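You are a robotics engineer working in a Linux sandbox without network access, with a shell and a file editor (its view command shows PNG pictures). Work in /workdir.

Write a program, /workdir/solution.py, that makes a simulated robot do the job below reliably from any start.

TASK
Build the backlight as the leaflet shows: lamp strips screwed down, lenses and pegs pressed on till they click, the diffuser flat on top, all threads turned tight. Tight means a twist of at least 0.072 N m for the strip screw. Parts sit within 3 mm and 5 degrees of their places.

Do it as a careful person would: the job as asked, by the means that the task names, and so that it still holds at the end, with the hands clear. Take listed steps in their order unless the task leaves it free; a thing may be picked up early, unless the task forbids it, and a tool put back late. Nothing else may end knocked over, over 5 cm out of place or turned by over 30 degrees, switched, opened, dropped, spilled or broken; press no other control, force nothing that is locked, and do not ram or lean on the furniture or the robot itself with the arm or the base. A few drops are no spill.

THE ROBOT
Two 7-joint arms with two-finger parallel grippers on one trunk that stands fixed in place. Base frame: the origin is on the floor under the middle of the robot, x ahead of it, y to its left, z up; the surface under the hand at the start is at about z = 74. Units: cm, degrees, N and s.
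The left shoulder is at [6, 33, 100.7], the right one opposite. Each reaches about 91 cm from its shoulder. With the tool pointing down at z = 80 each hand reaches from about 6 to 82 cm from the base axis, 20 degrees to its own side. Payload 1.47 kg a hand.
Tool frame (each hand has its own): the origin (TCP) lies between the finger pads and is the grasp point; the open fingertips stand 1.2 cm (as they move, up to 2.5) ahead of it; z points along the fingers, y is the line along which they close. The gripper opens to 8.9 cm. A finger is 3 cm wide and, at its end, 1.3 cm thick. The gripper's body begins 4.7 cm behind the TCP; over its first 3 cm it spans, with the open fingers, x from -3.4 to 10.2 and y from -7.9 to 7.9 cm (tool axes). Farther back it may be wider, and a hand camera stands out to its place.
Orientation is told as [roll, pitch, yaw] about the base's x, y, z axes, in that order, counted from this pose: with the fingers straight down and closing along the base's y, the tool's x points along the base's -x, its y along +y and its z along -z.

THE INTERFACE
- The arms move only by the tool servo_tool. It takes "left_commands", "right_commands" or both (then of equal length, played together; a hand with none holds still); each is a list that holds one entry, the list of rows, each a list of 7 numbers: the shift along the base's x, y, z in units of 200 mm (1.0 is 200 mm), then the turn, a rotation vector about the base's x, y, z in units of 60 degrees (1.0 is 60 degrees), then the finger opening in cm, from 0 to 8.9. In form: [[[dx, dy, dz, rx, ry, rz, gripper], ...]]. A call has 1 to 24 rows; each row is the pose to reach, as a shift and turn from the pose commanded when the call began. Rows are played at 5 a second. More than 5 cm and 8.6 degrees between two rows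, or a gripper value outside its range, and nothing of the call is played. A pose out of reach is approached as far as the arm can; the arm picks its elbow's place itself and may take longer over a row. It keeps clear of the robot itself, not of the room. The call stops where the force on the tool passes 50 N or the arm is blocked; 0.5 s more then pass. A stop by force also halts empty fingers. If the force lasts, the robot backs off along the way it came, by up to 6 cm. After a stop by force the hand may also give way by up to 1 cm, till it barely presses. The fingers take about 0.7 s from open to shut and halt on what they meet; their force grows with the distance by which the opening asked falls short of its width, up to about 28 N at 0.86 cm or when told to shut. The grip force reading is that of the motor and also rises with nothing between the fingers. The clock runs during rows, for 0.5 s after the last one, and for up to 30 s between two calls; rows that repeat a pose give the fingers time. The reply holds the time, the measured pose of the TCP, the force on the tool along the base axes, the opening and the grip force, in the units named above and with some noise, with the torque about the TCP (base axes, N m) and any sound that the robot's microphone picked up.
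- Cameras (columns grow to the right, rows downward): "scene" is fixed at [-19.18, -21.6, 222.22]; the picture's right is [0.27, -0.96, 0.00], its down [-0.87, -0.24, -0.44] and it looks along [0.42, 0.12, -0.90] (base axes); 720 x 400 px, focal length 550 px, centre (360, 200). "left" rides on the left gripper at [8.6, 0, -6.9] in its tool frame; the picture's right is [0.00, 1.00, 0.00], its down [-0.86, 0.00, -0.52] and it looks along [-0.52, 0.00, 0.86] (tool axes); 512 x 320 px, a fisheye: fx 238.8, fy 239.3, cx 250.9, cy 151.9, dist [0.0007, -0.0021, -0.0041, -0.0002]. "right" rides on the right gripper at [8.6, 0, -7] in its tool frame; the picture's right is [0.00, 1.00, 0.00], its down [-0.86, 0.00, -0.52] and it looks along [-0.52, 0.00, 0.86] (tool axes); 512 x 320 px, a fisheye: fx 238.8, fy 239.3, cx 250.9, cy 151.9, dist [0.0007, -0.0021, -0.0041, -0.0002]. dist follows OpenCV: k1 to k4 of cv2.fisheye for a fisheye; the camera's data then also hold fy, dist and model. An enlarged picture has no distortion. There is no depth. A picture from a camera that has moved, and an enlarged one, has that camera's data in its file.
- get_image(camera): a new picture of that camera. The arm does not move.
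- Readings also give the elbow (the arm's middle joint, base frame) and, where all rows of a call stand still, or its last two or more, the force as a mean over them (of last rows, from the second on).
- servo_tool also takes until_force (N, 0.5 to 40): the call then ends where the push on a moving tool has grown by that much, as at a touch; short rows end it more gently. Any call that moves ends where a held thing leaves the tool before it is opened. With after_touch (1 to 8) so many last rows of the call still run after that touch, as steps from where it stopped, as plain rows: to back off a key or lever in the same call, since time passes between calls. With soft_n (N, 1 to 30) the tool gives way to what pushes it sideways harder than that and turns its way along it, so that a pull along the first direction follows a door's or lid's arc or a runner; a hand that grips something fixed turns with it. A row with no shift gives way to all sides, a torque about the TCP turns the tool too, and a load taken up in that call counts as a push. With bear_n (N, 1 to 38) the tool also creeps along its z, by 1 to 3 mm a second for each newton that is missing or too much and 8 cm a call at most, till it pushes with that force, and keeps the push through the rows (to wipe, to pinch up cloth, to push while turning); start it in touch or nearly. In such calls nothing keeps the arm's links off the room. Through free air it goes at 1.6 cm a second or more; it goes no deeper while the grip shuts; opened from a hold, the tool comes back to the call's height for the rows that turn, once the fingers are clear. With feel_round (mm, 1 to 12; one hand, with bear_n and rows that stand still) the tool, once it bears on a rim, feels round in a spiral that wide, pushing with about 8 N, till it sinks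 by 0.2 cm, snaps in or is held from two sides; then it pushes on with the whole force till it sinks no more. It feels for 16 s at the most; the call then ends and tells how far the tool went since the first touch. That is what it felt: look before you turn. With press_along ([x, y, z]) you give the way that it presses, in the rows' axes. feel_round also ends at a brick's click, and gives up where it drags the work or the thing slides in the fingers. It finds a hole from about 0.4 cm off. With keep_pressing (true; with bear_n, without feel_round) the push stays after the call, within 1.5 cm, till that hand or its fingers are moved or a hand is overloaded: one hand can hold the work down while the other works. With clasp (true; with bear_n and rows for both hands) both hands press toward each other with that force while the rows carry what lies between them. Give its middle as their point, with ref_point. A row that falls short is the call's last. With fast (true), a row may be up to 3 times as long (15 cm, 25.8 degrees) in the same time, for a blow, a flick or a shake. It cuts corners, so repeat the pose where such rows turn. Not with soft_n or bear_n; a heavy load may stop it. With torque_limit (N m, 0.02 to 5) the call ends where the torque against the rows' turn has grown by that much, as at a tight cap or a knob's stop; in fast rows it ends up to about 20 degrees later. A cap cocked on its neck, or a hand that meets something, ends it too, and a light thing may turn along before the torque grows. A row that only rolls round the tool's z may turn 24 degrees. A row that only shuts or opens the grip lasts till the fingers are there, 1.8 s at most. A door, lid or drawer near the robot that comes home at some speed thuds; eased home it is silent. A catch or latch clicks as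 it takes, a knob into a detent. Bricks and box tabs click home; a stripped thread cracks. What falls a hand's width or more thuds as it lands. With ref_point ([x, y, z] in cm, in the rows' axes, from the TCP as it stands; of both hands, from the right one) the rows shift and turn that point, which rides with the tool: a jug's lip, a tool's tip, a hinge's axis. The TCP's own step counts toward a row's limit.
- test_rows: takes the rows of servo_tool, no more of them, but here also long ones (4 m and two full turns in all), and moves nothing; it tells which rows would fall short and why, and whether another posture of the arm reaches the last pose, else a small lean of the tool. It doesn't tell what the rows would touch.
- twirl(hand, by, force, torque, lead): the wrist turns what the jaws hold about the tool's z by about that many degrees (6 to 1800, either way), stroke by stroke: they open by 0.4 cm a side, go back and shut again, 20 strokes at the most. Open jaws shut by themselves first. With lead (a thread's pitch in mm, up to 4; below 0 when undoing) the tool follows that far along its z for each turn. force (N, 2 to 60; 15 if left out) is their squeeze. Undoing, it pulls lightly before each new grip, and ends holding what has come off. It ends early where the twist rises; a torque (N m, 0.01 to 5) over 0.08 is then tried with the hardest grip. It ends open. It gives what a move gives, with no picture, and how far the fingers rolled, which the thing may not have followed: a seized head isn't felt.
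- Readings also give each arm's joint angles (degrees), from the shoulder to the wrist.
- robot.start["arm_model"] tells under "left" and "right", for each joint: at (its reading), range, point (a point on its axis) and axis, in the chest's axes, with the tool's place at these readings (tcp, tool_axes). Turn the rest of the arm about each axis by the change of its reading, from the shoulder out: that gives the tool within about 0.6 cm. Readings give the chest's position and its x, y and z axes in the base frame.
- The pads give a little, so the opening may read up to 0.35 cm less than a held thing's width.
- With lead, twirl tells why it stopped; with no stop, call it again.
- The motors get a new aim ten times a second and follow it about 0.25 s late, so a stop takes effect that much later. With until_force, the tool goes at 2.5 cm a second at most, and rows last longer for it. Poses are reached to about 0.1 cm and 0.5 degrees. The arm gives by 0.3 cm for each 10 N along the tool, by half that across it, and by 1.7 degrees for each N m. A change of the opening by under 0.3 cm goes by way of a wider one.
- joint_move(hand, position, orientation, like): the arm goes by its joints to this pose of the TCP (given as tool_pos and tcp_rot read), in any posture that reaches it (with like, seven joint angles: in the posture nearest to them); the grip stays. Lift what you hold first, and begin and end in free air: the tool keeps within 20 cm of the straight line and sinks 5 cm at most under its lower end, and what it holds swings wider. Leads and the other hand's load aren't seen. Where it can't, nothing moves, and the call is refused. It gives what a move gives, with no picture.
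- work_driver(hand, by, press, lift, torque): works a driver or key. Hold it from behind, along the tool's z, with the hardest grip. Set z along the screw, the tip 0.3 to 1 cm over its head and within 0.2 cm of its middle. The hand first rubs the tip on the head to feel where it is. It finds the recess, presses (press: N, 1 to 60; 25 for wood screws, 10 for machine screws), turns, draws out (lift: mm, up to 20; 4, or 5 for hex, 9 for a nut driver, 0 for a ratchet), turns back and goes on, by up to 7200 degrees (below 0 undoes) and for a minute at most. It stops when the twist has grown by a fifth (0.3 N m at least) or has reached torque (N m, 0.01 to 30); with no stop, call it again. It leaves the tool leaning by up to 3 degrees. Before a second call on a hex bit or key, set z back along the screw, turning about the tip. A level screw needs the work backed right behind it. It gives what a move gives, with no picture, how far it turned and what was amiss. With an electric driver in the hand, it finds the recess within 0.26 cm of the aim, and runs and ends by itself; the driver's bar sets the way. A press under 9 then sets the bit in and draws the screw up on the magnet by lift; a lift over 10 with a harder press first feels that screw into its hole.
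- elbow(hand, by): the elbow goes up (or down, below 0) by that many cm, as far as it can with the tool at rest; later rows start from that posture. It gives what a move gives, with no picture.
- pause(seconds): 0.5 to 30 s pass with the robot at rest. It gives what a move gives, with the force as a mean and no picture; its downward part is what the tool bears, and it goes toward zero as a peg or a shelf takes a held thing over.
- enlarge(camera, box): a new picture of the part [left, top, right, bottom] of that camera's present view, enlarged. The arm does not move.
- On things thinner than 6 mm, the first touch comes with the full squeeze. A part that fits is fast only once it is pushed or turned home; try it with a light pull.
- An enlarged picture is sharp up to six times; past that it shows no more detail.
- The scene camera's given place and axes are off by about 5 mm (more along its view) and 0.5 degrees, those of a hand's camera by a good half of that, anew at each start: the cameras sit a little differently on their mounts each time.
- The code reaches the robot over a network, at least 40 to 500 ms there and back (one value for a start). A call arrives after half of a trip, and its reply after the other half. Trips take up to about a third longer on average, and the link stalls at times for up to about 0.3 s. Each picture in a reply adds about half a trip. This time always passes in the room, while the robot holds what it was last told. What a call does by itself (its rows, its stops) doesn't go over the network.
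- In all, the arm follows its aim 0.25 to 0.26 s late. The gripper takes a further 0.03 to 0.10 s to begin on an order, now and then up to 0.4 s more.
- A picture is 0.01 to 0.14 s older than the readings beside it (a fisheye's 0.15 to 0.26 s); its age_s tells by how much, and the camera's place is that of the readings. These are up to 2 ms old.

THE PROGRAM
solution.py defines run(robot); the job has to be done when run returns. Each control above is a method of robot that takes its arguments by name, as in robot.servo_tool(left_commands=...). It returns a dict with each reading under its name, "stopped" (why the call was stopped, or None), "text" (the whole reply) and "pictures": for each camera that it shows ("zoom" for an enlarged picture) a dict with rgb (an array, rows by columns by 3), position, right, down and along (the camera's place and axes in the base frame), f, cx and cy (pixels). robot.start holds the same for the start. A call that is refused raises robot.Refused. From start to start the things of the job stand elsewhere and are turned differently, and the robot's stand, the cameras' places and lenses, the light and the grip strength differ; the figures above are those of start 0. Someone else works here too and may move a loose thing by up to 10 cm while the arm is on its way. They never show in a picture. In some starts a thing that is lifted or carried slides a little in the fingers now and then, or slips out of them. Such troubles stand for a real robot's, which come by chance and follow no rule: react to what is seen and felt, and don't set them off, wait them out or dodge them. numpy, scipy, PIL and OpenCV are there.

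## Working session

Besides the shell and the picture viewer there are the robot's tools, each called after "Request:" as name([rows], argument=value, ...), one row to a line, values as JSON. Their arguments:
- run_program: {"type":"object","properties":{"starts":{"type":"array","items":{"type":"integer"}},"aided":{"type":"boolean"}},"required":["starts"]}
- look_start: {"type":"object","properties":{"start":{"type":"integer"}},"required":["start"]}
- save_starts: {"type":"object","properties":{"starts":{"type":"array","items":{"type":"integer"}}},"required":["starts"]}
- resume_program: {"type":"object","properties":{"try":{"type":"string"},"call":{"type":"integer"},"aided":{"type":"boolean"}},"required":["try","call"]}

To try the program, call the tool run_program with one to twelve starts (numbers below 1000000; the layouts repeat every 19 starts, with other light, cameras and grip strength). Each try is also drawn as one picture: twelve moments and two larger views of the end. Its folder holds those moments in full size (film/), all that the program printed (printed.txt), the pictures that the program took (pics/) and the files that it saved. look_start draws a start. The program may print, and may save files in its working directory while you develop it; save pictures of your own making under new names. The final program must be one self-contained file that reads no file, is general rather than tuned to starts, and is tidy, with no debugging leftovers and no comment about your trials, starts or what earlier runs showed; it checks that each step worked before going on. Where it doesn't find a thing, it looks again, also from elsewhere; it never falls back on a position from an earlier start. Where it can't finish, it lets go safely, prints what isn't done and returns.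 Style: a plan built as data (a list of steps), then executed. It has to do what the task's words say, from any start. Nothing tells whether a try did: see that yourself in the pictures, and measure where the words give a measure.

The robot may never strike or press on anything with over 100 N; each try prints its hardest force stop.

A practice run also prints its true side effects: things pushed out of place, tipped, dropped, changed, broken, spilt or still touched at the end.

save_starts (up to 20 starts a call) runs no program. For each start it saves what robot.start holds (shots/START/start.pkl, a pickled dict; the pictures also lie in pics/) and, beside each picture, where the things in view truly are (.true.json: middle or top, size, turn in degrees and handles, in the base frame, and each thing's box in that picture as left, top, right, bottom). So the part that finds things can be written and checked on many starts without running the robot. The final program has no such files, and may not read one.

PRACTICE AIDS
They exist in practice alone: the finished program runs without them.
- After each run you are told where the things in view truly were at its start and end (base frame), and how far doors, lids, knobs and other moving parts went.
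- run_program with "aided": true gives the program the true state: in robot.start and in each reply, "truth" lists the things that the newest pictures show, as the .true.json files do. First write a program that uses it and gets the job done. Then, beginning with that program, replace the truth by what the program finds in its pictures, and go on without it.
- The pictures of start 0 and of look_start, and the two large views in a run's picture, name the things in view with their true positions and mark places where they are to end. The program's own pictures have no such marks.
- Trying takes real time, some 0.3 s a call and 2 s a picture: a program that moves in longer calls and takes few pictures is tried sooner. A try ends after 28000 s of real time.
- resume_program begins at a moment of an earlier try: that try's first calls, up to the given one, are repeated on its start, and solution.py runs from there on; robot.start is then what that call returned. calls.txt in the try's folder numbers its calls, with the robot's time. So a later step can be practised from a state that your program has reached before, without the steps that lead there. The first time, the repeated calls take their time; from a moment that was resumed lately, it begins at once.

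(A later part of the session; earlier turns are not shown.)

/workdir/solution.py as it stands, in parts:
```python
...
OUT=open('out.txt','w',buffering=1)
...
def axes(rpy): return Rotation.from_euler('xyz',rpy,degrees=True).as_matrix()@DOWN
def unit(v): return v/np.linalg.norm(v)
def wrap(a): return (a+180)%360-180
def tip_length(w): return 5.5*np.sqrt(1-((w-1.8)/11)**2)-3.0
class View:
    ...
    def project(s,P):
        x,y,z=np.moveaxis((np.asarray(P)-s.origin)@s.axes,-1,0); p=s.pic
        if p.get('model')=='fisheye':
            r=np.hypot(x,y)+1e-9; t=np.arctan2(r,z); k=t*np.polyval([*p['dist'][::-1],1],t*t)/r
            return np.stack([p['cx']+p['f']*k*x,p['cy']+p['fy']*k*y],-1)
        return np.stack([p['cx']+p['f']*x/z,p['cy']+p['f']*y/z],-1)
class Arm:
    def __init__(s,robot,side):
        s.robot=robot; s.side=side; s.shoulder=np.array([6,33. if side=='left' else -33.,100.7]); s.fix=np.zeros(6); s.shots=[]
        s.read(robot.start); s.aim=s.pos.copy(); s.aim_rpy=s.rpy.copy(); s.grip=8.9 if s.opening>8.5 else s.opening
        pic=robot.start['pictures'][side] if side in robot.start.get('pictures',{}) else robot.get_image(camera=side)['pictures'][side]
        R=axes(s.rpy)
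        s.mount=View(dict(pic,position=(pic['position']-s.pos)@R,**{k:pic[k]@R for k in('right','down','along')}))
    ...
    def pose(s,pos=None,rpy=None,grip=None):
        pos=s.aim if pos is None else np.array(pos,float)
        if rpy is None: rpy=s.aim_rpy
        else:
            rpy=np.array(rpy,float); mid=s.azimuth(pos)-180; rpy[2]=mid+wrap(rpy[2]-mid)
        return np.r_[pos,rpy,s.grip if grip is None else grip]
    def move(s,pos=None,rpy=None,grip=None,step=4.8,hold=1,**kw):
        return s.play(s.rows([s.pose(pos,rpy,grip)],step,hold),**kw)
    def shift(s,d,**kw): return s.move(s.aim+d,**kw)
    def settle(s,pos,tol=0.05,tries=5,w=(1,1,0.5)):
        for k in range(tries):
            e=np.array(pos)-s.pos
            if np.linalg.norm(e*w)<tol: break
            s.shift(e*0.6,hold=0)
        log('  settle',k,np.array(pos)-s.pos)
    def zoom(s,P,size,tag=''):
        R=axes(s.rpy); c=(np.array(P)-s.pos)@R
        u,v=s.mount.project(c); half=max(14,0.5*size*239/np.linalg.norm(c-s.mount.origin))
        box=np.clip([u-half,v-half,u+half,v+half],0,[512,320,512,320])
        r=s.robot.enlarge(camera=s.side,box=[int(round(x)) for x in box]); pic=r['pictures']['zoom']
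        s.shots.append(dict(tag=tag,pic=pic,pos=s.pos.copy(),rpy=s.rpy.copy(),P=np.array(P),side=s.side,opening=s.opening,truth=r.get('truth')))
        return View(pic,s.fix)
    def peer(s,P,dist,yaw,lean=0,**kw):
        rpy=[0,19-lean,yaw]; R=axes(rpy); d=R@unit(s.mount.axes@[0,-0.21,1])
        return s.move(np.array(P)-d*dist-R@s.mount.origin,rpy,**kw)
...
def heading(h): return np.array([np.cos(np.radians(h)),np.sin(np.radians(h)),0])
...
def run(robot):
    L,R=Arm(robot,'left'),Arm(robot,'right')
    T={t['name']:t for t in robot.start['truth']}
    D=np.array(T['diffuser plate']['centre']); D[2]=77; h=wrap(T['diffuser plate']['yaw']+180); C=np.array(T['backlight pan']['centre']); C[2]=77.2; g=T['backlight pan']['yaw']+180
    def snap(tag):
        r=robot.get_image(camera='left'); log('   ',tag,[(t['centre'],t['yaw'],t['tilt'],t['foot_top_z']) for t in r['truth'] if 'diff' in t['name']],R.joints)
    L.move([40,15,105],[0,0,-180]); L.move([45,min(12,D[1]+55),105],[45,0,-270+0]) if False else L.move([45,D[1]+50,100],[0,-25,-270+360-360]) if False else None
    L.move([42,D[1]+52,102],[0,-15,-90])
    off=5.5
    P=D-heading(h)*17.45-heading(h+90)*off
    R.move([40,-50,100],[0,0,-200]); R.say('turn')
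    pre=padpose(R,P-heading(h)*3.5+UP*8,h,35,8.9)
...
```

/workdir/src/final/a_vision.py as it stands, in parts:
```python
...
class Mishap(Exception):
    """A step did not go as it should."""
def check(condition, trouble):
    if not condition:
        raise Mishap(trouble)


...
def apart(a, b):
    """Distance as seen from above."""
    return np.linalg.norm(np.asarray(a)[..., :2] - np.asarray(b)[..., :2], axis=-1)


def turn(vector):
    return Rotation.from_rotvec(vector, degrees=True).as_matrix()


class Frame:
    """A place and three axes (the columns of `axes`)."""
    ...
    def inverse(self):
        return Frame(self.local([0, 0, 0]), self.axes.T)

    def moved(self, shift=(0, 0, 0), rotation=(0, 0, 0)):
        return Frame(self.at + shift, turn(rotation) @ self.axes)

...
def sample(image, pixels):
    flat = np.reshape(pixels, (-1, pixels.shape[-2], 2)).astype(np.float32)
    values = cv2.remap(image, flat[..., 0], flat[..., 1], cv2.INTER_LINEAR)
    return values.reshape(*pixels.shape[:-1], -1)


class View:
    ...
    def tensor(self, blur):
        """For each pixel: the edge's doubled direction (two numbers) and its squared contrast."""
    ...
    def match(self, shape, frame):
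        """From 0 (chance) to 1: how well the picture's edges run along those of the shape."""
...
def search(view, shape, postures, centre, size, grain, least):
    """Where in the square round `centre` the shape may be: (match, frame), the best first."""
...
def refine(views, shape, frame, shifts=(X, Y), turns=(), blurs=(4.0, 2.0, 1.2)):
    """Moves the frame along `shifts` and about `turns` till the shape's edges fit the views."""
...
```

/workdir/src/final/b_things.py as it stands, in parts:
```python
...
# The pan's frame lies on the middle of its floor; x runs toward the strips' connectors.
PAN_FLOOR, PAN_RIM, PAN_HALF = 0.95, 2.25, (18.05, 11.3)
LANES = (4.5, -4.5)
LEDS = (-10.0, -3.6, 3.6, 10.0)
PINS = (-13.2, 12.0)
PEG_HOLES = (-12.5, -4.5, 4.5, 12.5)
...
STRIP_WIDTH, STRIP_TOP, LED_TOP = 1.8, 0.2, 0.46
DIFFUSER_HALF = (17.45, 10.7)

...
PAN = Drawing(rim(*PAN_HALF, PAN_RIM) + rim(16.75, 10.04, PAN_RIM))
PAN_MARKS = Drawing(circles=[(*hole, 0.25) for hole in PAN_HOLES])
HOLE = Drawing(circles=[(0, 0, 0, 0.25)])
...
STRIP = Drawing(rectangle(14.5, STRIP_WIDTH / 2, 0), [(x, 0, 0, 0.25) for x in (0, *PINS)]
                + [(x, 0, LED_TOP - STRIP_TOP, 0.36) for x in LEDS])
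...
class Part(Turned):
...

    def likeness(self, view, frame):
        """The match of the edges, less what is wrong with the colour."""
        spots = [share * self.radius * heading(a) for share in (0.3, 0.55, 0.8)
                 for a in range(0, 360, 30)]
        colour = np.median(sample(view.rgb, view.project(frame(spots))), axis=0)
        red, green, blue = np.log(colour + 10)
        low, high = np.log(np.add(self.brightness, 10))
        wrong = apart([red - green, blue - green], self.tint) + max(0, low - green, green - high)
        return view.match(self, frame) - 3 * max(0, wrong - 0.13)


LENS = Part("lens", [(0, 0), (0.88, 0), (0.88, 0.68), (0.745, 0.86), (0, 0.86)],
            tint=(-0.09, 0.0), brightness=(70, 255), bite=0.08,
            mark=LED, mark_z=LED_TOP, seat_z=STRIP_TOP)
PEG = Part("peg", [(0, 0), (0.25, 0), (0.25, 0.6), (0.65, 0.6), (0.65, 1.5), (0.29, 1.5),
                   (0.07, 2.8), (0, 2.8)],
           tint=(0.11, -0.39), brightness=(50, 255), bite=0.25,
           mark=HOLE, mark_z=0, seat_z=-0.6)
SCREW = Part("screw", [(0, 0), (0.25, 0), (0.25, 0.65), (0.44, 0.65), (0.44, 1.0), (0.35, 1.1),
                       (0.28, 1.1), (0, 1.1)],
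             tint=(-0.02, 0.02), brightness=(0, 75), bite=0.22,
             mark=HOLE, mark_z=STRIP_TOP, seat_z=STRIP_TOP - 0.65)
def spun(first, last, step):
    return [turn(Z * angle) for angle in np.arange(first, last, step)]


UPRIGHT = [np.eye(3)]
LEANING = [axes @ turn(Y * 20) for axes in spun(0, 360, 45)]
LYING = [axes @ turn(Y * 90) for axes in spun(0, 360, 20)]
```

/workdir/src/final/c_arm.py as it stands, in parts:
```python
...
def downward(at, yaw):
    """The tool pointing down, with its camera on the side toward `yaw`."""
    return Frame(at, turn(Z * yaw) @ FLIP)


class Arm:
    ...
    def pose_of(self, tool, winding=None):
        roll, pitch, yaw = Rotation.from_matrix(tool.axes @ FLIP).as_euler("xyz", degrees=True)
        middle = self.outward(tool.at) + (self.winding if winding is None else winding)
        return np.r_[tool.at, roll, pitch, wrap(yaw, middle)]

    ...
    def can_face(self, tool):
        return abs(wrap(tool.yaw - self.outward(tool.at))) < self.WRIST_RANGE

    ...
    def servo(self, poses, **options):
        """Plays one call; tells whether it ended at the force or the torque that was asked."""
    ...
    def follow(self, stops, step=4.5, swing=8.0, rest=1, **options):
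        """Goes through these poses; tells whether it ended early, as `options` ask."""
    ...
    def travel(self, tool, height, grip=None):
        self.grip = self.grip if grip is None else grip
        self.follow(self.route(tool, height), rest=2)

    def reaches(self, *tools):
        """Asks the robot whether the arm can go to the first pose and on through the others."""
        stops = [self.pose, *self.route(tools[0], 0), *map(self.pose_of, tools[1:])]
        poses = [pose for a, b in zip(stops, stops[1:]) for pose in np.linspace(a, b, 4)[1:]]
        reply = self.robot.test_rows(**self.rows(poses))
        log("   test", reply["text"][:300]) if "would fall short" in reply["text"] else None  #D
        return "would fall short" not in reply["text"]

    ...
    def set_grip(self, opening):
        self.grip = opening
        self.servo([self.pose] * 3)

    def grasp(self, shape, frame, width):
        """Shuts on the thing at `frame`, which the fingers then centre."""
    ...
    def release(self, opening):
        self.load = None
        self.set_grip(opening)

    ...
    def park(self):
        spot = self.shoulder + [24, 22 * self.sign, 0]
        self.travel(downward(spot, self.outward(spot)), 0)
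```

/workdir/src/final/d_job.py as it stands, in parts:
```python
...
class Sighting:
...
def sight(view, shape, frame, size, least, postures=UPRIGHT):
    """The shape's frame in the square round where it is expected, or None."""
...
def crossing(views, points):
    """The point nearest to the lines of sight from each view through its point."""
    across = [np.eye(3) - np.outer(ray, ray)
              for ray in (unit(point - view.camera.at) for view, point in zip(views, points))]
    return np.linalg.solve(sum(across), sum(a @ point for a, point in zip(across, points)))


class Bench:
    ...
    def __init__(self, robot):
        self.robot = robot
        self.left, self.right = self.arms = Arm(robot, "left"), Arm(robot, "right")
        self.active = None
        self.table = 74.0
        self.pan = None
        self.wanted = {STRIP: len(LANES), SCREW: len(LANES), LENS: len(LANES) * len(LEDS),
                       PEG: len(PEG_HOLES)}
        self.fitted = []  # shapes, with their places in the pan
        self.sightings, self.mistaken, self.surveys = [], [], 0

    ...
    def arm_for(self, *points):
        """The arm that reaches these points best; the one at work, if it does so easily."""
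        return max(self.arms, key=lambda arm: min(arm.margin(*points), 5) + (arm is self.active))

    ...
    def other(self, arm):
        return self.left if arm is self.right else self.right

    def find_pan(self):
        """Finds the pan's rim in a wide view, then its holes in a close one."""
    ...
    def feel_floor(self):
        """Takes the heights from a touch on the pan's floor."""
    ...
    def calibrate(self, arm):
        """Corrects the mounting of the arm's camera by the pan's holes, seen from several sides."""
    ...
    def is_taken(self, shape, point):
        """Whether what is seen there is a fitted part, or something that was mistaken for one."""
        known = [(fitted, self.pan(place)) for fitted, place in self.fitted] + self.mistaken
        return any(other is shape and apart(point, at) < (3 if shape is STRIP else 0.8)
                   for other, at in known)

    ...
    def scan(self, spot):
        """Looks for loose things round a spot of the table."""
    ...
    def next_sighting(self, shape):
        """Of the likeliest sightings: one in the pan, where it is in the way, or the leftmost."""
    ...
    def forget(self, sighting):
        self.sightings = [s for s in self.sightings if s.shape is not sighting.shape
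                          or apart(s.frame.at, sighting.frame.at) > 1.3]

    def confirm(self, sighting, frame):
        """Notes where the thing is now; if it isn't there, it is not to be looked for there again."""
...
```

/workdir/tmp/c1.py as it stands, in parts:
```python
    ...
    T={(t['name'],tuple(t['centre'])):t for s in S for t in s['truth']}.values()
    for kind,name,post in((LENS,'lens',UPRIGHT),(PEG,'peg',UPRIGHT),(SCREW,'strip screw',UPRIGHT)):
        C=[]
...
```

```bash
cd /workdir && sed -i 's/PAN_FLOOR, PAN_RIM, PAN_HALF = 0.95, 2.25,/PAN_FLOOR, PAN_RIM, PAN_HALF = 0.88, 2.32,/' src/final/b_things.py && cat > src/final/e_steps.py <<'E'
# ---------------------------------------------------------------- the steps

HOVER = 3.5  # how far the hand stands back to look at what it will take or where that goes
TIGHT = 0.09  # N m
THREAD_PITCH = 0.08


def holding(frame, yaw, offset, bite):
    """The tool that holds an upright part along its axis, `offset` from the pads' middle."""
    up = frame.axes[:, 2]
    side = unit(np.cross(up, heading(yaw)))
    part = Frame(frame.at, np.c_[np.cross(side, up), side, up])
    return part @ Frame([-offset, 0, tip_length(2) - bite], FLIP)


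def back(tool, distance):
    return tool @ Frame(Z * -distance)


def is_upright(frame):
    return frame.tilt < 40


class Job(Bench):
    """The steps of the job. Each raises Mishap unless it has worked."""

    def get_ready(self):
        self.find_pan()
        self.feel_floor()
        for arm in self.active, self.other(self.active):
            self.calibrate(arm)

    # Strips

    def pick_strip(self, goal):
        sighting = self.next_sighting(STRIP)
        arm = self.use(self.arm_for(sighting.frame.at, goal.at))
        arm.peer(sighting.frame.at, 34)
        views = [arm.zoom(sighting.frame.at, 30)]
        strip = self.confirm(sighting, sight(views[0], STRIP, sighting.frame, 3, 0.5, spun(-3, 3.1, 0.5)))
        strip = refine(views, STRIP, strip, (X, Y, Z), [Z])
        others = [s.frame.at for s in self.sightings if s.shape is not STRIP and s.likeness > 0.6]
        holds = [Frame([along, 0, tip_length(2) - 0.42], turn(Z * side) @ FLIP)
                 for along in (0, 1.5, -1.5, 3, -3) for side in (0, 180)]

        def crowding(hold):
            fingers = (strip @ hold)([[x, y, 0] for x in (-1, 1) for y in (-1.8, 1.8)])
            room = min((apart(fingers, other).min() for other in others), default=9)
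            return max(0, 2.0 - room) + 0.02 * abs(hold.at[0])

        hold = min((hold for hold in holds if arm.can_face(strip @ hold) and arm.can_face(goal @ hold)),
                   key=crowding, default=None)
        check(hold, "the hand cannot turn the strip far enough")
        arm.travel(back(strip @ hold, HOVER), self.clear_height, STRIP_WIDTH + 0.9)
        views.append(arm.zoom(strip(hold.at * X), 12))
        near = self.confirm(sighting, sight(views[1], STRIP, strip, 1.5, 0.5))
        strip = refine(views, STRIP, Frame(crossing(views, [strip.at, near.at]), strip.axes), (X, Y, Z), [Z])
        note("strip", views, STRIP, strip)  #D
        self.reach_in(arm, strip @ hold)
        if arm.tool.at[2] > (strip @ hold).at[2] + 0.3:
            raise Mishap("the fingers met something beside the strip")
        self.forget(sighting)
        arm.grasp(STRIP, strip, STRIP_WIDTH)
        arm.shift(Z * 5, step=1.5)
        return arm

    def lay_strip(self, lane):
        place = Frame([0, lane, STRIP_TOP])
        self.pick_strip(self.pan @ place)
        arm = self.active
        self.line_up(arm, lambda: (self.pan @ place @ arm.held.inverse()).moved(Z * (HOVER + 1)),
                     HOLE, lambda: [4.5 * np.sign(arm.held.axes[0, 0]), 0, 0], 16)
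        view = arm.zoom(arm.tool(arm.held.at), 14)
        held = refine([view], STRIP, arm.tool @ arm.held, [arm.tool.axes[:, 0], arm.tool.axes[:, 1]], [Z], (6.0, 3.0, 1.5))
        note("held strip", [view], STRIP, held, arm.tool @ arm.held)  #D
        check(view.match(STRIP, held) > 0.5, "the strip has slid in the fingers")
        arm.held = arm.tool.inverse() @ held
        tool = self.pan @ place @ arm.held.inverse()
        arm.move(tool.moved(Z * 1.1), step=1.5)
        arm.settle(tool.moved(Z * 1.1))
        arm.shift(Z * -1.3, step=0.25, until_force=4)
        log("   strip height", arm.tool.at - tool.at)  #D
        check(arm.tool.at[2] < tool.at[2] + 0.5, "the strip did not go over its pins")
        arm.release(STRIP_WIDTH + 0.9)
        arm.shift(Z * 4)
        view = self.find_pan()
        strip = sight(view, STRIP, self.pan @ place, 1.5, 0.5, spun(-1.5, 1.6, 0.5))
        check(strip, "the strip is not in the pan")
        ends = [[x, 0, 0] for x in PINS]
        log("   strip ends", apart(strip(ends), (self.pan @ place)(ends)))  #D
        check(apart(strip(ends), (self.pan @ place)(ends)).max() < 0.17, "the strip is off its pins")
        self.book(STRIP, place.at)

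    # Taking a small part

    def examine(self, arm, sighting):
        """Looks at the part from straight above, and notes how it lies."""
        part, frame = sighting.shape, sighting.frame
        arm.peer(frame.at, 24)
        view = arm.zoom(frame.at, 8.5)
        guesses = [guess for postures in (UPRIGHT, LEANING, LYING)
                   for _, guess in search(view, part, postures, frame.at, 2.6, 0.03, 0.3)[:2]]
        fits = [self.fit_part([view], part, guess) for guess in guesses]
        best = max(fits, key=lambda fit: part.likeness(view, fit) - 0.05 * (fit.tilt > 1), default=None)
        note("examine", [view], part, best, frame)  #D
        good = best and part.likeness(view, best) > 0.35 and not self.is_taken(part, best.at)
        self.confirm(sighting, best if good else None)
        return view

    @staticmethod
    def fit_part(views, part, frame):
        shifts = (X, Y, Z) if len(views) > 1 else (X, Y)
        if not is_upright(frame):
            return refine(views, part, frame, shifts, [Z])
        upright = refine(views, part, Frame(frame.at), shifts)
        leaning = refine(views, part, frame, shifts, (X, Y), (8.0, 4.0, 2.0, 1.2))
        gain = np.mean([view.match(part, leaning) - view.match(part, upright) for view in views])
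        return leaning if leaning.tilt > 6 and gain > 0.05 else upright

    def choose_grasp(self, arm, view, sighting, grasps):
        """Of these grasps (tool frames), the one with the most free table under its fingers."""
        part, frame = sighting.shape, sighting.frame
        ground = frame.at - Z * part.foot
        behind_pan = abs(self.pan.local(frame.at)[0]) < 26 and self.pan.local(frame.at)[1] > PAN_HALF[1]
        half = part.radius + 0.5 + FINGER_THICKNESS
        corners = [[x, y, tip_length(2)] for x in (-1.6, 1.6) for y in (-half, half)]
        swept = np.array([[x, side * y, tip_length(2)] for x in np.linspace(-1.8, 1.8, 37) for side in (-1, 1)
                          for y in np.arange(part.radius - 0.15, half + 0.2, 0.08)])

        def risk(tool):
            points = tool(swept)
            local = frame.local(points * [1, 1, 0] + Z * frame.at[2])
            outline = np.interp(local[:, 2], part.h, part.r, 0, 0) if frame.tilt > 6 else part.radius
            free = apart(local, [0, 0]) > outline + 0.2
            edges = np.sqrt(sample(view.tensor(2.0), view.project(points[free]))[:, 2])
            hand = tool([[11, -3, 0], [11, 3, 0], *[[x, y, 0] for x in (-3.4, 3.4) for y in (-8.6, 8.6)]])
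            overhang = max(0, hand[:, 0].max() - frame.at[0] - 6.5) * behind_pan
            scrape = max(0, ground[2] + 0.15 - tool(corners)[:, 2].min()) * is_upright(frame)
            tried = sum(abs(wrap(2 * (tool.yaw - yaw))) < 50 for yaw in sighting.blocked)
            return (np.clip(edges - 0.04, 0, 0.25).mean() * 100 + overhang + 5 * scrape + 2 * tried
                    + 0.3 * abs(tool.local(frame.at)[0]) + abs(arm.pose_of(tool)[5] - arm.pose[5]) / 900)

        ranked = sorted(filter(arm.can_face, grasps(frame)), key=risk)
        for tool in ranked[:24:2]:
            if arm.reaches(back(tool, HOVER), tool):
                log("   grasp yaw", tool.yaw, "offset", tool.local(frame.at)[0], "risk", risk(tool))  #D
                return tool
        raise Mishap("the hand cannot get at it")

    def reach_in(self, arm, tool):
        """From hovering to the grasp, as far as nothing is in the way."""
        inward = tool.axes[:, 2]
        if not arm.move(back(tool, 1.5), step=1.0, until_force=4):
            arm.settle(back(tool, 1.5), within=0.07)
            if not arm.move(tool, step=0.4, until_force=4):
                return arm.settle(tool, within=0.07)
        arm.shift(inward * -0.08)

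    def pick_part(self, arm, sighting, view, grasps, width):
        part, views = sighting.shape, [view]
        for _ in range(3):
            frame = sighting.frame
            tool = self.choose_grasp(arm, view, sighting, grasps)
            arm.travel(back(tool, HOVER), self.clear_height, width + 1.0)
            views = [view, arm.zoom(frame.at, 6)]
            near = self.confirm(sighting, sight(views[1], part, frame, 3, 0.25))
            middle = crossing(views, [frame.at, near.at])
            check(apart(middle, frame.at) < 0.3, "it was moved while the hand came")
            sighting.frame = self.fit_part(views, part, Frame(middle, frame.axes))
            note("hover", views, part, sighting.frame, frame)  #D
            if sighting.frame.axes[:, 2] @ frame.axes[:, 2] > np.cos(np.radians(5)):
                break
        tool = tool.moved(sighting.frame.at - frame.at)
        self.reach_in(arm, tool)
        if np.linalg.norm(arm.tool.at - tool.at) > 0.22:
            sighting.blocked.append(tool.yaw)
            raise Mishap("the fingers met something beside it")
        self.forget(sighting)
        arm.grasp(part, sighting.frame, width)
        arm.shift(Z * 3, step=1.5)

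    def fetch(self, part, goal):
        """Gets one such part, upright, into a hand that reaches the goal."""
        def by_top(frame):
            return [holding(frame, yaw, offset, part.bite)
                    for yaw in range(0, 360, 10) for offset in (0, 0.5, -0.5, 1, -1)]

        sighting = self.next_sighting(part)
        arm = self.use(self.arm_for(sighting.frame.at, goal))
        view = self.examine(arm, sighting)
        check(is_upright(sighting.frame), "it lies on its side")
        self.pick_part(arm, sighting, view, by_top, 2 * part.radius)
        return arm

    # Fitting a small part

    def line_up(self, arm, hover, mark, place, size):
        """Hovers over the pan and corrects the pan's place by a mark; finds it anew if it is gone."""
        for _ in range(3):
            self.use(arm).travel(hover(), self.clear_height)
            expected = Frame(self.pan(place()))
            view = arm.zoom(expected.at, size)
            found = sight(view, mark, expected, 1.6, 0.45)
            if found:
                self.pan = self.pan.moved(found.at - expected.at)
                return view
            self.find_pan()
        raise Mishap("its place in the pan was not seen")

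    def bring_over(self, arm, part, place, yaw):
        """Lines the held part up with its place; gives the tool's frame with the part home."""
        def home():
            tool = downward(self.pan([*place, part.seat_z]), yaw)
            return tool.moved(-tool.axes @ arm.held.at)

        self.line_up(arm, lambda: home().moved(Z * (HOVER + 0.3)), part.mark, lambda: [*place, part.mark_z], 5)
        expected = arm.tool @ arm.held
        view = arm.zoom(expected.at, 4.5)
        held = sight(view, part, expected, 1.6, 0.3)
        check(held, "it has slid in the fingers")
        note("held", [view], part, held, expected)  #D
        arm.held = arm.tool.inverse() @ held
        start = home().moved(Z * (part.mark_z - part.seat_z + part.foot + 0.3))
        arm.move(start, step=1.5)
        arm.settle(start, within=0.04)
        arm.clicked = False
        arm.shift(Z * (home().at[2] - start.at[2] - 0.3), step=0.15, until_force=3)
        log("   touch", arm.tool.at - home().at)  #D
        return home()

    def press_on(self, part, place):
        arm = self.fetch(part, self.pan([*place, 0]))
        yaw = min(self.pan.yaw + np.array([0, 180]), key=lambda yaw: abs(wrap(yaw - arm.outward(self.pan([*place, 0])))))
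        home = self.bring_over(arm, part, place, yaw)
        for options in dict(bear_n=8), dict(bear_n=13), dict(bear_n=14, feel_round=3):
            if not arm.clicked:
                arm.servo([arm.pose] * 6, **options)
                log("   pressed", arm.tool.at - home.at)  #D
        check(arm.clicked, "it did not click")
        arm.release(2 * part.radius + 1.0)
        arm.shift(Z * 4)
        self.book(part, [*place, part.seat_z])

    def screw_down(self, lane):
        arm = self.fetch(SCREW, self.pan([0, lane, 0]))
        outward = arm.outward(self.pan([0, lane, 0]))
        home = self.bring_over(arm, SCREW, (0, lane), outward + 110)
        hole = self.pan([0, lane, STRIP_TOP])
        last = outward - arm.WRIST_RANGE
        axis = Frame(hole)
        arm.move(*[axis @ Frame(axes=axes) @ axis.inverse() @ arm.tool for axes in spun(-20, last - arm.pose[5], -20)])
        turned, stops = outward + 110 - arm.pose[5], 0
        while stops < 2:
            check(turned < 3600, "the screw does not get tight")
            arm.release(2 * SCREW.radius + 0.8)
            height = tip_length(1) + max(0.1, 0.4 - THREAD_PITCH * turned / 360)
            first = downward(hole + Z * height, outward + arm.WRIST_RANGE)
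            arm.follow([np.r_[arm.pose[:5], outward + arm.WRIST_RANGE]], swing=23)
            arm.settle(first)
            arm.set_grip(0)
            check(abs(arm.opening - 2 * SCREW.radius) < 0.15, "the screw's head is not between the fingers")
            start = arm.pose[5]
            end = np.r_[hole[:2], arm.pose[2] - 0.04, arm.pose[3:5], last]
            stops = stops + 1 if arm.follow([end], swing=23, rest=0, torque_limit=TIGHT) else 0
            turned += start - arm.pose[5]
            log("   stroke", start - arm.pose[5], turned, arm.tool.at - hole)  #D
        arm.release(2 * SCREW.radius + 1.0)
        arm.shift(Z * 2.5)
        expected = Frame(hole + Z * SCREW.half_body)
        sight(arm.zoom(expected.at, 4), SCREW, expected, 1.2, 0.3)
        self.book(SCREW, [0, lane, SCREW.seat_z])

    def book(self, shape, place):
        self.fitted.append((shape, place))
        self.wanted[shape] -= 1

    def recover(self):
        """After a mishap: hands up, and a fresh look round where it happened."""
        arm = self.active
        if arm.load:
            arm.shift(Z * 2.5)
            arm.travel(downward(self.pan.at + Z * 5, self.pan.yaw + 180 * (not arm.can_face(downward(self.pan.at, self.pan.yaw)))), self.clear_height)
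            arm.shift(Z * -3, step=0.2, until_force=2)
            arm.release(arm.opening + 1)
        arm.shift(Z * 4)
        self.scan(arm.tool.at)

    def withdraw(self):
        self.active.park()


E
cat > src/final/f_run.py <<'E'
# ---------------------------------------------------------------- the plan

ATTEMPTS = 6


def make_plan():
    """The leaflet's steps in their order: what is to be done, the step, and its arguments."""
    return [
        ("find the pan and set the cameras right", Job.get_ready, ()),
        *[("lay a lamp strip on its pins", Job.lay_strip, (lane,)) for lane in LANES],
        *[("screw a strip down", Job.screw_down, (lane,)) for lane in LANES],
        *[("press a lens on", Job.press_on, (LENS, (x, lane))) for x in LEDS for lane in LANES],
        *[("press a peg in", Job.press_on, (PEG, (x, 0))) for x in PEG_HOLES],
    ]


def carry_out(job, task, step, arguments):
    for _ in range(ATTEMPTS):
        try:
            log("==", task, arguments[-1:])  #D
            step(job, *arguments)
            return True
        except Mishap as mishap:
            print(f"{task}: {mishap}")
            log("!! MISHAP", task, mishap)  #D
        try:
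            job.recover()
        except Mishap as mishap:
            print(f"while recovering: {mishap}")
            log("!! RECOVER", mishap)  #D
    return False


def run(robot):
    robot = Recorder(robot)  #D
    job, plan = Job(robot), make_plan()
    plan = dev_plan(job, plan)  #D
    while plan and carry_out(job, *plan[0]):
        plan.pop(0)
        checkpoint(job, plan)  #D
    job.withdraw()
    for task, _, _ in plan:
        print("Not done:", task)
E
cat > src/final/z_dev.py <<'E'

# ======== dev hooks
import pickle, time, os, traceback
T0=time.time(); OUT=open('out.txt','w',buffering=1); REC=None
def _r(x):
    if isinstance(x,(np.ndarray,float,np.floating)): return np.round(np.asarray(x,float),2).tolist()
    return x
def log(*a): print(*[_r(x) for x in a],file=OUT)
class Recorder:
    def __init__(s,robot):
        global REC; REC=s
        s.r=robot; s.start=robot.start; s.Refused=robot.Refused; s.n=0; s.t=0; s.truth={}; s.last=[]; s.f=open('pics.pkl','wb'); s.k=0
    def __getattr__(s,name):
        def call(**kw):
            s.n+=1
            r=getattr(s.r,name)(**kw); s.t=r.get('time',s.t)
            for k,p in r.get('pictures',{}).items():
                if name in('enlarge','get_image'):
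                    s.k+=1; p['id']=s.k; p['truth']=r.get('truth') or []
                    q=dict(p); q['rgb']=cv2.imencode('.jpg',p['rgb'],[1,97])[1]; q['side']=kw['camera']; q['fix']=FIXES.get(kw['camera'],lambda:0)()
                    pickle.dump(q,s.f); s.f.flush()
                    for t in p['truth']: s.truth[t['name'],tuple(np.round(t['centre'],0))]=t
            return r
        return call
FIXES={}
def name_of(shape): return getattr(shape,'name',None) or [k for k,v in globals().items() if v is shape][0]
TRUE={'lens':'lamp lens','peg':'support peg','screw':'strip screw','STRIP':'lamp strip','PAN':'backlight pan','PAN_MARKS':'backlight pan','DIFFUSER':'diffuser plate'}
def note(tag,views,shape,frame,expected=None):
    n=name_of(shape); ids=[v.picture.get('id') for v in views]
    if frame is None: return log('  ',tag,n,ids,'NONE')
    with open('fits.pkl','ab') as f: pickle.dump((tag,n,ids,frame.at,frame.axes),f)
    tt=[t for t in views[-1].picture.get('truth',[]) if t['name']==TRUE.get(n) and apart(t['centre'],frame.at)<3]
    t=min(tt,key=lambda t:apart(t['centre'],frame.at)) if tt else None
    sc=[round(float(shape.likeness(v,frame) if hasattr(shape,'likeness') else v.match(shape,frame)),2) for v in views]
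    log('  ',tag,n,ids,sc,frame.at,'y%.1f t%.0f'%(frame.yaw,frame.tilt),*(['d',frame.at-expected.at] if expected else []),*(['TRUE',t['centre'][:2],t['foot_top_z'],t['yaw'],t['tilt']] if t else []))
def _say(s,o):
    extra=[l for l in s.reply['text'].split('\n') if not l.startswith(('left','right','chest','time')) and 'asked' not in l]
    log('   >',s.side[0],o,s.pose,'F',np.array(s.reply[s.side+'_contact_force']),'w',s.opening,'STOP' if s.reply['stopped'] else '',*[e[:300] for e in extra])
Arm.say=_say
def report(job):
    for shape in job.wanted:
        n=name_of(shape); T=[t for t in REC.truth.values() if t['name']==TRUE[n]]
        S=sorted((s for s in job.sightings if s.shape is shape),key=lambda s:-s.likeness)
        log('  seen',n,' '.join('%.2f%s%s'%(s.likeness,'L'*(s.frame.tilt>40),'*' if any(apart(s.frame.at,t['centre'])<1.2 for t in T) else '(%.0f,%.0f)'%tuple(s.frame.at[:2])) for s in S[:job.wanted[shape]+6]))
        log('    true',[(*t['centre'][:2],t['foot_top_z'][0],t['tilt']) for t in T])
def state(job,plan):
    f=lambda F:(F.at.tolist(),F.axes.tolist())
    return dict(left=len(plan),table=float(job.table),pan=f(job.pan),fix=[a.fix.tolist() for a in job.arms],active=job.active.side,
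      fitted=[(name_of(s),list(map(float,p))) for s,p in job.fitted],sightings=[(name_of(s.shape),f(s.frame),float(s.likeness)) for s in job.sightings],surveys=job.surveys,grips=[float(a.grip) for a in job.arms])
def checkpoint(job,plan):
    log('-- done; call',REC.n,'t',REC.t,'rt',round(time.time()-T0))
    with open('states.txt','a') as f: f.write(repr((REC.n,state(job,plan)))+'\n')
def dev_plan(job,plan):
    for a in job.arms: FIXES[a.side]=lambda a=a:a.fix.copy()
    if 'STATE' in globals():
        S=STATE; sh=lambda n:globals()[n.upper()]; F=lambda f:Frame(f[0],np.array(f[1]))
        job.table=S['table']; job.pan=F(S['pan']); job.active=getattr(job,S['active']); job.surveys=S['surveys']
        for a,x,g in zip(job.arms,S['fix'],S['grips']): a.fix=np.array(x); a.grip=g
        for n,p in S['fitted']: job.book(sh(n),p)
        job.sightings=[Sighting(sh(n),F(f),l) for n,f,l in S['sightings']]
        plan=plan[len(plan)-S['left']:]
    return dev_filter(job,plan) if 'dev_filter' in globals() else plan
_run=run
def run(robot):
    try: _run(robot)
    except Exception: log(traceback.format_exc()); raise
E
cat > build.sh <<'E'
#!/bin/bash
# build.sh dev [extra.py ...] | build.sh final
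cd /workdir/src/final
if [ "$1" = final ]; then cat [a-f]_*.py | grep -v '#D$' > /workdir/solution.py
else shift; cat [a-f]_*.py z_dev.py > /workdir/solution.py; for f in "$@"; do cat /workdir/$f >> /workdir/solution.py; done; fi
cd /workdir && python3 -m py_compile solution.py && python3 -m pyflakes solution.py 2>/dev/null | head; wc -l solution.py
E
chmod +x build.sh
cat > tmp/x1.py <<'E'
def dev_filter(job,plan): return plan[:1]+[('survey',Job.survey,())]
E
./build.sh dev tmp/x1.py
```

```text
1118 solution.py
```

Request:
run_program(starts=[4,11], aided=true)

```text
start 4: the program crashed; ended at 300 s after 47 calls; force stops 0; side effects: none; picture: runs/016_start4/film.png
truly, at the start (base frame, cm): backlight pan middle [42.3, -6.0, 76.0], turned -90.0 degrees; diffuser plate middle [45.0, -39.0, 77.1], turned -180.0 degrees; lamp strip middle [44.8, 35.7, 76.1], turned 0.0 degrees; lamp strip middle [44.8, 32.3, 76.1], turned 0.0 degrees; lamp lens middle [57.6, 30.3, 74.8], turned 156.0 degrees; lamp lens middle [27.9, 3.4, 74.4], turned 29.0 degrees; lamp lens middle [43.6, 23.0, 74.8], turned 2.0 degrees; lamp lens middle [35.8, 27.7, 74.8], turned 19.0 degrees; lamp lens middle [59.5, 5.4, 74.4], turned -29.0 degrees; lamp lens middle [43.8, 27.1, 74.8], turned 162.0 degrees; lamp lens middle [40.3, 23.5, 74.8], turned 90.0 degrees; lamp lens middle [41.2, 40.8, 74.4], turned -108.0 degrees; support peg middle [60.0, 15.4, 76.2], turned -9.0 degrees; support peg middle [62.8, 29.3, 75.4], turned 51.0 degrees; support peg middle [30.4, 16.8, 75.8], turned 127.0 degrees; support peg middle [56.9, 9.4, 75.4], turned 91.0 degrees
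truly, at the end (base frame, cm): backlight pan middle [42.3, -6.0, 76.0], turned -90.0 degrees; diffuser plate middle [45.0, -39.0, 77.1], turned -180.0 degrees; lamp strip middle [44.8, 35.7, 76.1], turned 0.0 degrees; lamp strip middle [44.8, 32.3, 76.1], turned 0.0 degrees; lamp lens middle [57.6, 30.3, 74.8], turned 156.0 degrees; lamp lens middle [27.9, 3.4, 74.4], turned 29.0 degrees; lamp lens middle [43.6, 23.0, 74.8], turned 2.0 degrees; lamp lens middle [35.8, 27.7, 74.8], turned 19.0 degrees; lamp lens middle [59.5, 5.4, 74.4], turned -29.0 degrees; lamp lens middle [43.8, 27.1, 74.8], turned 162.0 degrees; lamp lens middle [40.3, 23.5, 74.8], turned 90.0 degrees; lamp lens middle [41.2, 40.8, 74.4], turned -108.0 degrees; support peg middle [60.0, 15.4, 76.2], turned -9.0 degrees; support peg middle [62.8, 29.3, 75.4], turned 51.0 degrees; support peg middle [30.4, 16.8, 75.8], turned 127.0 degrees; support peg middle [56.9, 9.4, 75.4], turned 91.0 degrees
Traceback (most recent call last):
  File "solution.py", line 1116, in run
    try: _run(robot)
         ~~~~^^^^^^^
  File "solution.py", line 1046, in run
    while plan and carry_out(job, *plan[0]):
                   ~~~~~~~~~^^^^^^^^^^^^^^^
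  File "solution.py", line 1029, in carry_out
    step(job, *arguments)
    ~~~~^^^^^^^^^^^^^^^^^
  File "solution.py", line 688, in survey
    report(self)  #D
    ~~~~~~^^^^^^
  File "solution.py", line 1095, in report
    log('  seen',n,' '.join('%.2f%s%s'%(s.likeness,'L'*(s.frame.tilt>40),'*' if any(apart(s.frame.at,t['centre'])<1.2 for t in T) else '(%.0f,%.0f)'%tuple(s.frame.at[:2])) for s in S[:job.wanted[shape]+6]))
                   ~~~~~~~~^^^^^^^^^^^^^^^^^^^^^^^^^^^^^^^^^^^^^^^^^^^^^^^^^^^^^^^^^^^^^^^^^^^^^^^^^^^^^^^^^^^^^^^^^^^^^^^^^^^^^^^^^^^^^^^^^^^^^^^^^^^^^^^^^^^^^^^^^^^^^^^^^^^^^^^^^^^^^^^^^^^^^^^^^^^^^^^^^^
  File "solution.py", line 1095, in <genexpr>
    log('  seen',n,' '.join('%.2f%s%s'%(s.likeness,'L'*(s.frame.tilt>40),'*' if any(apart(s.frame.at,t['centre'])<1.2 for t in T) else '(%.0f,%.0f)'%tuple(s.frame.at[:2])) for s in S[:job.wanted[shape]+6]))
                                                   ~~~^^~~~~~~~~~~~~~~~~
TypeError: can't multiply sequence by non-int of type 'numpy.bool'

start 11: the program crashed; ended at 271 s after 47 calls; force stops 0; side effects: none; picture: runs/016_start11/film.png
truly, at the start (base frame, cm): backlight pan middle [42.3, -26.0, 76.0], turned -90.0 degrees; diffuser plate middle [43.9, -58.7, 77.1], turned -175.0 degrees; lamp strip middle [44.8, 15.7, 76.1], turned 0.0 degrees; lamp strip middle [44.8, 12.3, 76.1], turned 0.0 degrees; strip screw middle [29.0, 0.2, 75.3], turned 65.0 degrees; lamp lens middle [58.9, -9.3, 74.4], turned 130.0 degrees; lamp lens middle [35.6, 20.1, 74.4], turned -150.0 degrees; lamp lens middle [62.5, 12.3, 74.4], turned 0.0 degrees; lamp lens middle [49.6, 20.4, 74.4], turned -8.0 degrees; lamp lens middle [62.0, -5.0, 74.4], turned -39.0 degrees; lamp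 lens middle [28.1, -13.3, 74.4], turned 103.0 degrees; lamp lens middle [31.8, 6.1, 74.8], turned -123.0 degrees; lamp lens middle [46.0, 3.5, 74.8], turned -50.0 degrees; support peg middle [28.1, -18.4, 75.4], turned 25.0 degrees; support peg middle [57.8, -1.0, 75.8], turned -50.0 degrees; support peg middle [65.0, 1.8, 75.7], turned 24.0 degrees
truly, at the end (base frame, cm): backlight pan middle [42.3, -26.0, 76.0], turned -90.0 degrees; diffuser plate middle [43.9, -58.7, 77.1], turned -175.0 degrees; lamp strip middle [44.8, 15.7, 76.1], turned 0.0 degrees; lamp strip middle [44.8, 12.3, 76.1], turned 0.0 degrees; strip screw middle [29.0, 0.2, 75.3], turned 65.0 degrees; lamp lens middle [58.9, -9.3, 74.4], turned 130.0 degrees; lamp lens middle [35.6, 20.1, 74.4], turned -150.0 degrees; lamp lens middle [62.5, 12.3, 74.4], turned 0.0 degrees; lamp lens middle [49.6, 20.4, 74.4], turned -8.0 degrees; lamp lens middle [62.0, -5.0, 74.4], turned -39.0 degrees; lamp lens middle [28.1, -13.3, 74.4], turned 103.0 degrees; lamp lens middle [31.8, 6.1, 74.8], turned -123.0 degrees; lamp lens middle [46.0, 3.5, 74.8], turned -50.0 degrees; support peg middle [28.1, -18.4, 75.4], turned 25.0 degrees; support peg middle [57.8, -1.0, 75.8], turned -50.0 degrees; support peg middle [65.0, 1.8, 75.7], turned 24.0 degrees
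Traceback (most recent call last):
  File "solution.py", line 1116, in run
    try: _run(robot)
         ~~~~^^^^^^^
  File "solution.py", line 1046, in run
    while plan and carry_out(job, *plan[0]):
                   ~~~~~~~~~^^^^^^^^^^^^^^^
  File "solution.py", line 1029, in carry_out
    step(job, *arguments)
    ~~~~^^^^^^^^^^^^^^^^^
  File "solution.py", line 688, in survey
    report(self)  #D
    ~~~~~~^^^^^^
  File "solution.py", line 1095, in report
    log('  seen',n,' '.join('%.2f%s%s'%(s.likeness,'L'*(s.frame.tilt>40),'*' if any(apart(s.frame.at,t['centre'])<1.2 for t in T) else '(%.0f,%.0f)'%tuple(s.frame.at[:2])) for s in S[:job.wanted[shape]+6]))
                   ~~~~~~~~^^^^^^^^^^^^^^^^^^^^^^^^^^^^^^^^^^^^^^^^^^^^^^^^^^^^^^^^^^^^^^^^^^^^^^^^^^^^^^^^^^^^^^^^^^^^^^^^^^^^^^^^^^^^^^^^^^^^^^^^^^^^^^^^^^^^^^^^^^^^^^^^^^^^^^^^^^^^^^^^^^^^^^^^^^^^^^^^^^
  File "solution.py", line 1095, in <genexpr>
    log('  seen',n,' '.join('%.2f%s%s'%(s.likeness,'L'*(s.frame.tilt>40),'*' if any(apart(s.frame.at,t['centre'])<1.2 for t in T) else '(%.0f,%.0f)'%tuple(s.frame.at[:2])) for s in S[:job.wanted[shape]+6]))
                                                   ~~~^^~~~~~~~~~~~~~~~~
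TypeError: can't multiply sequence by non-int of type 'numpy.bool'
```

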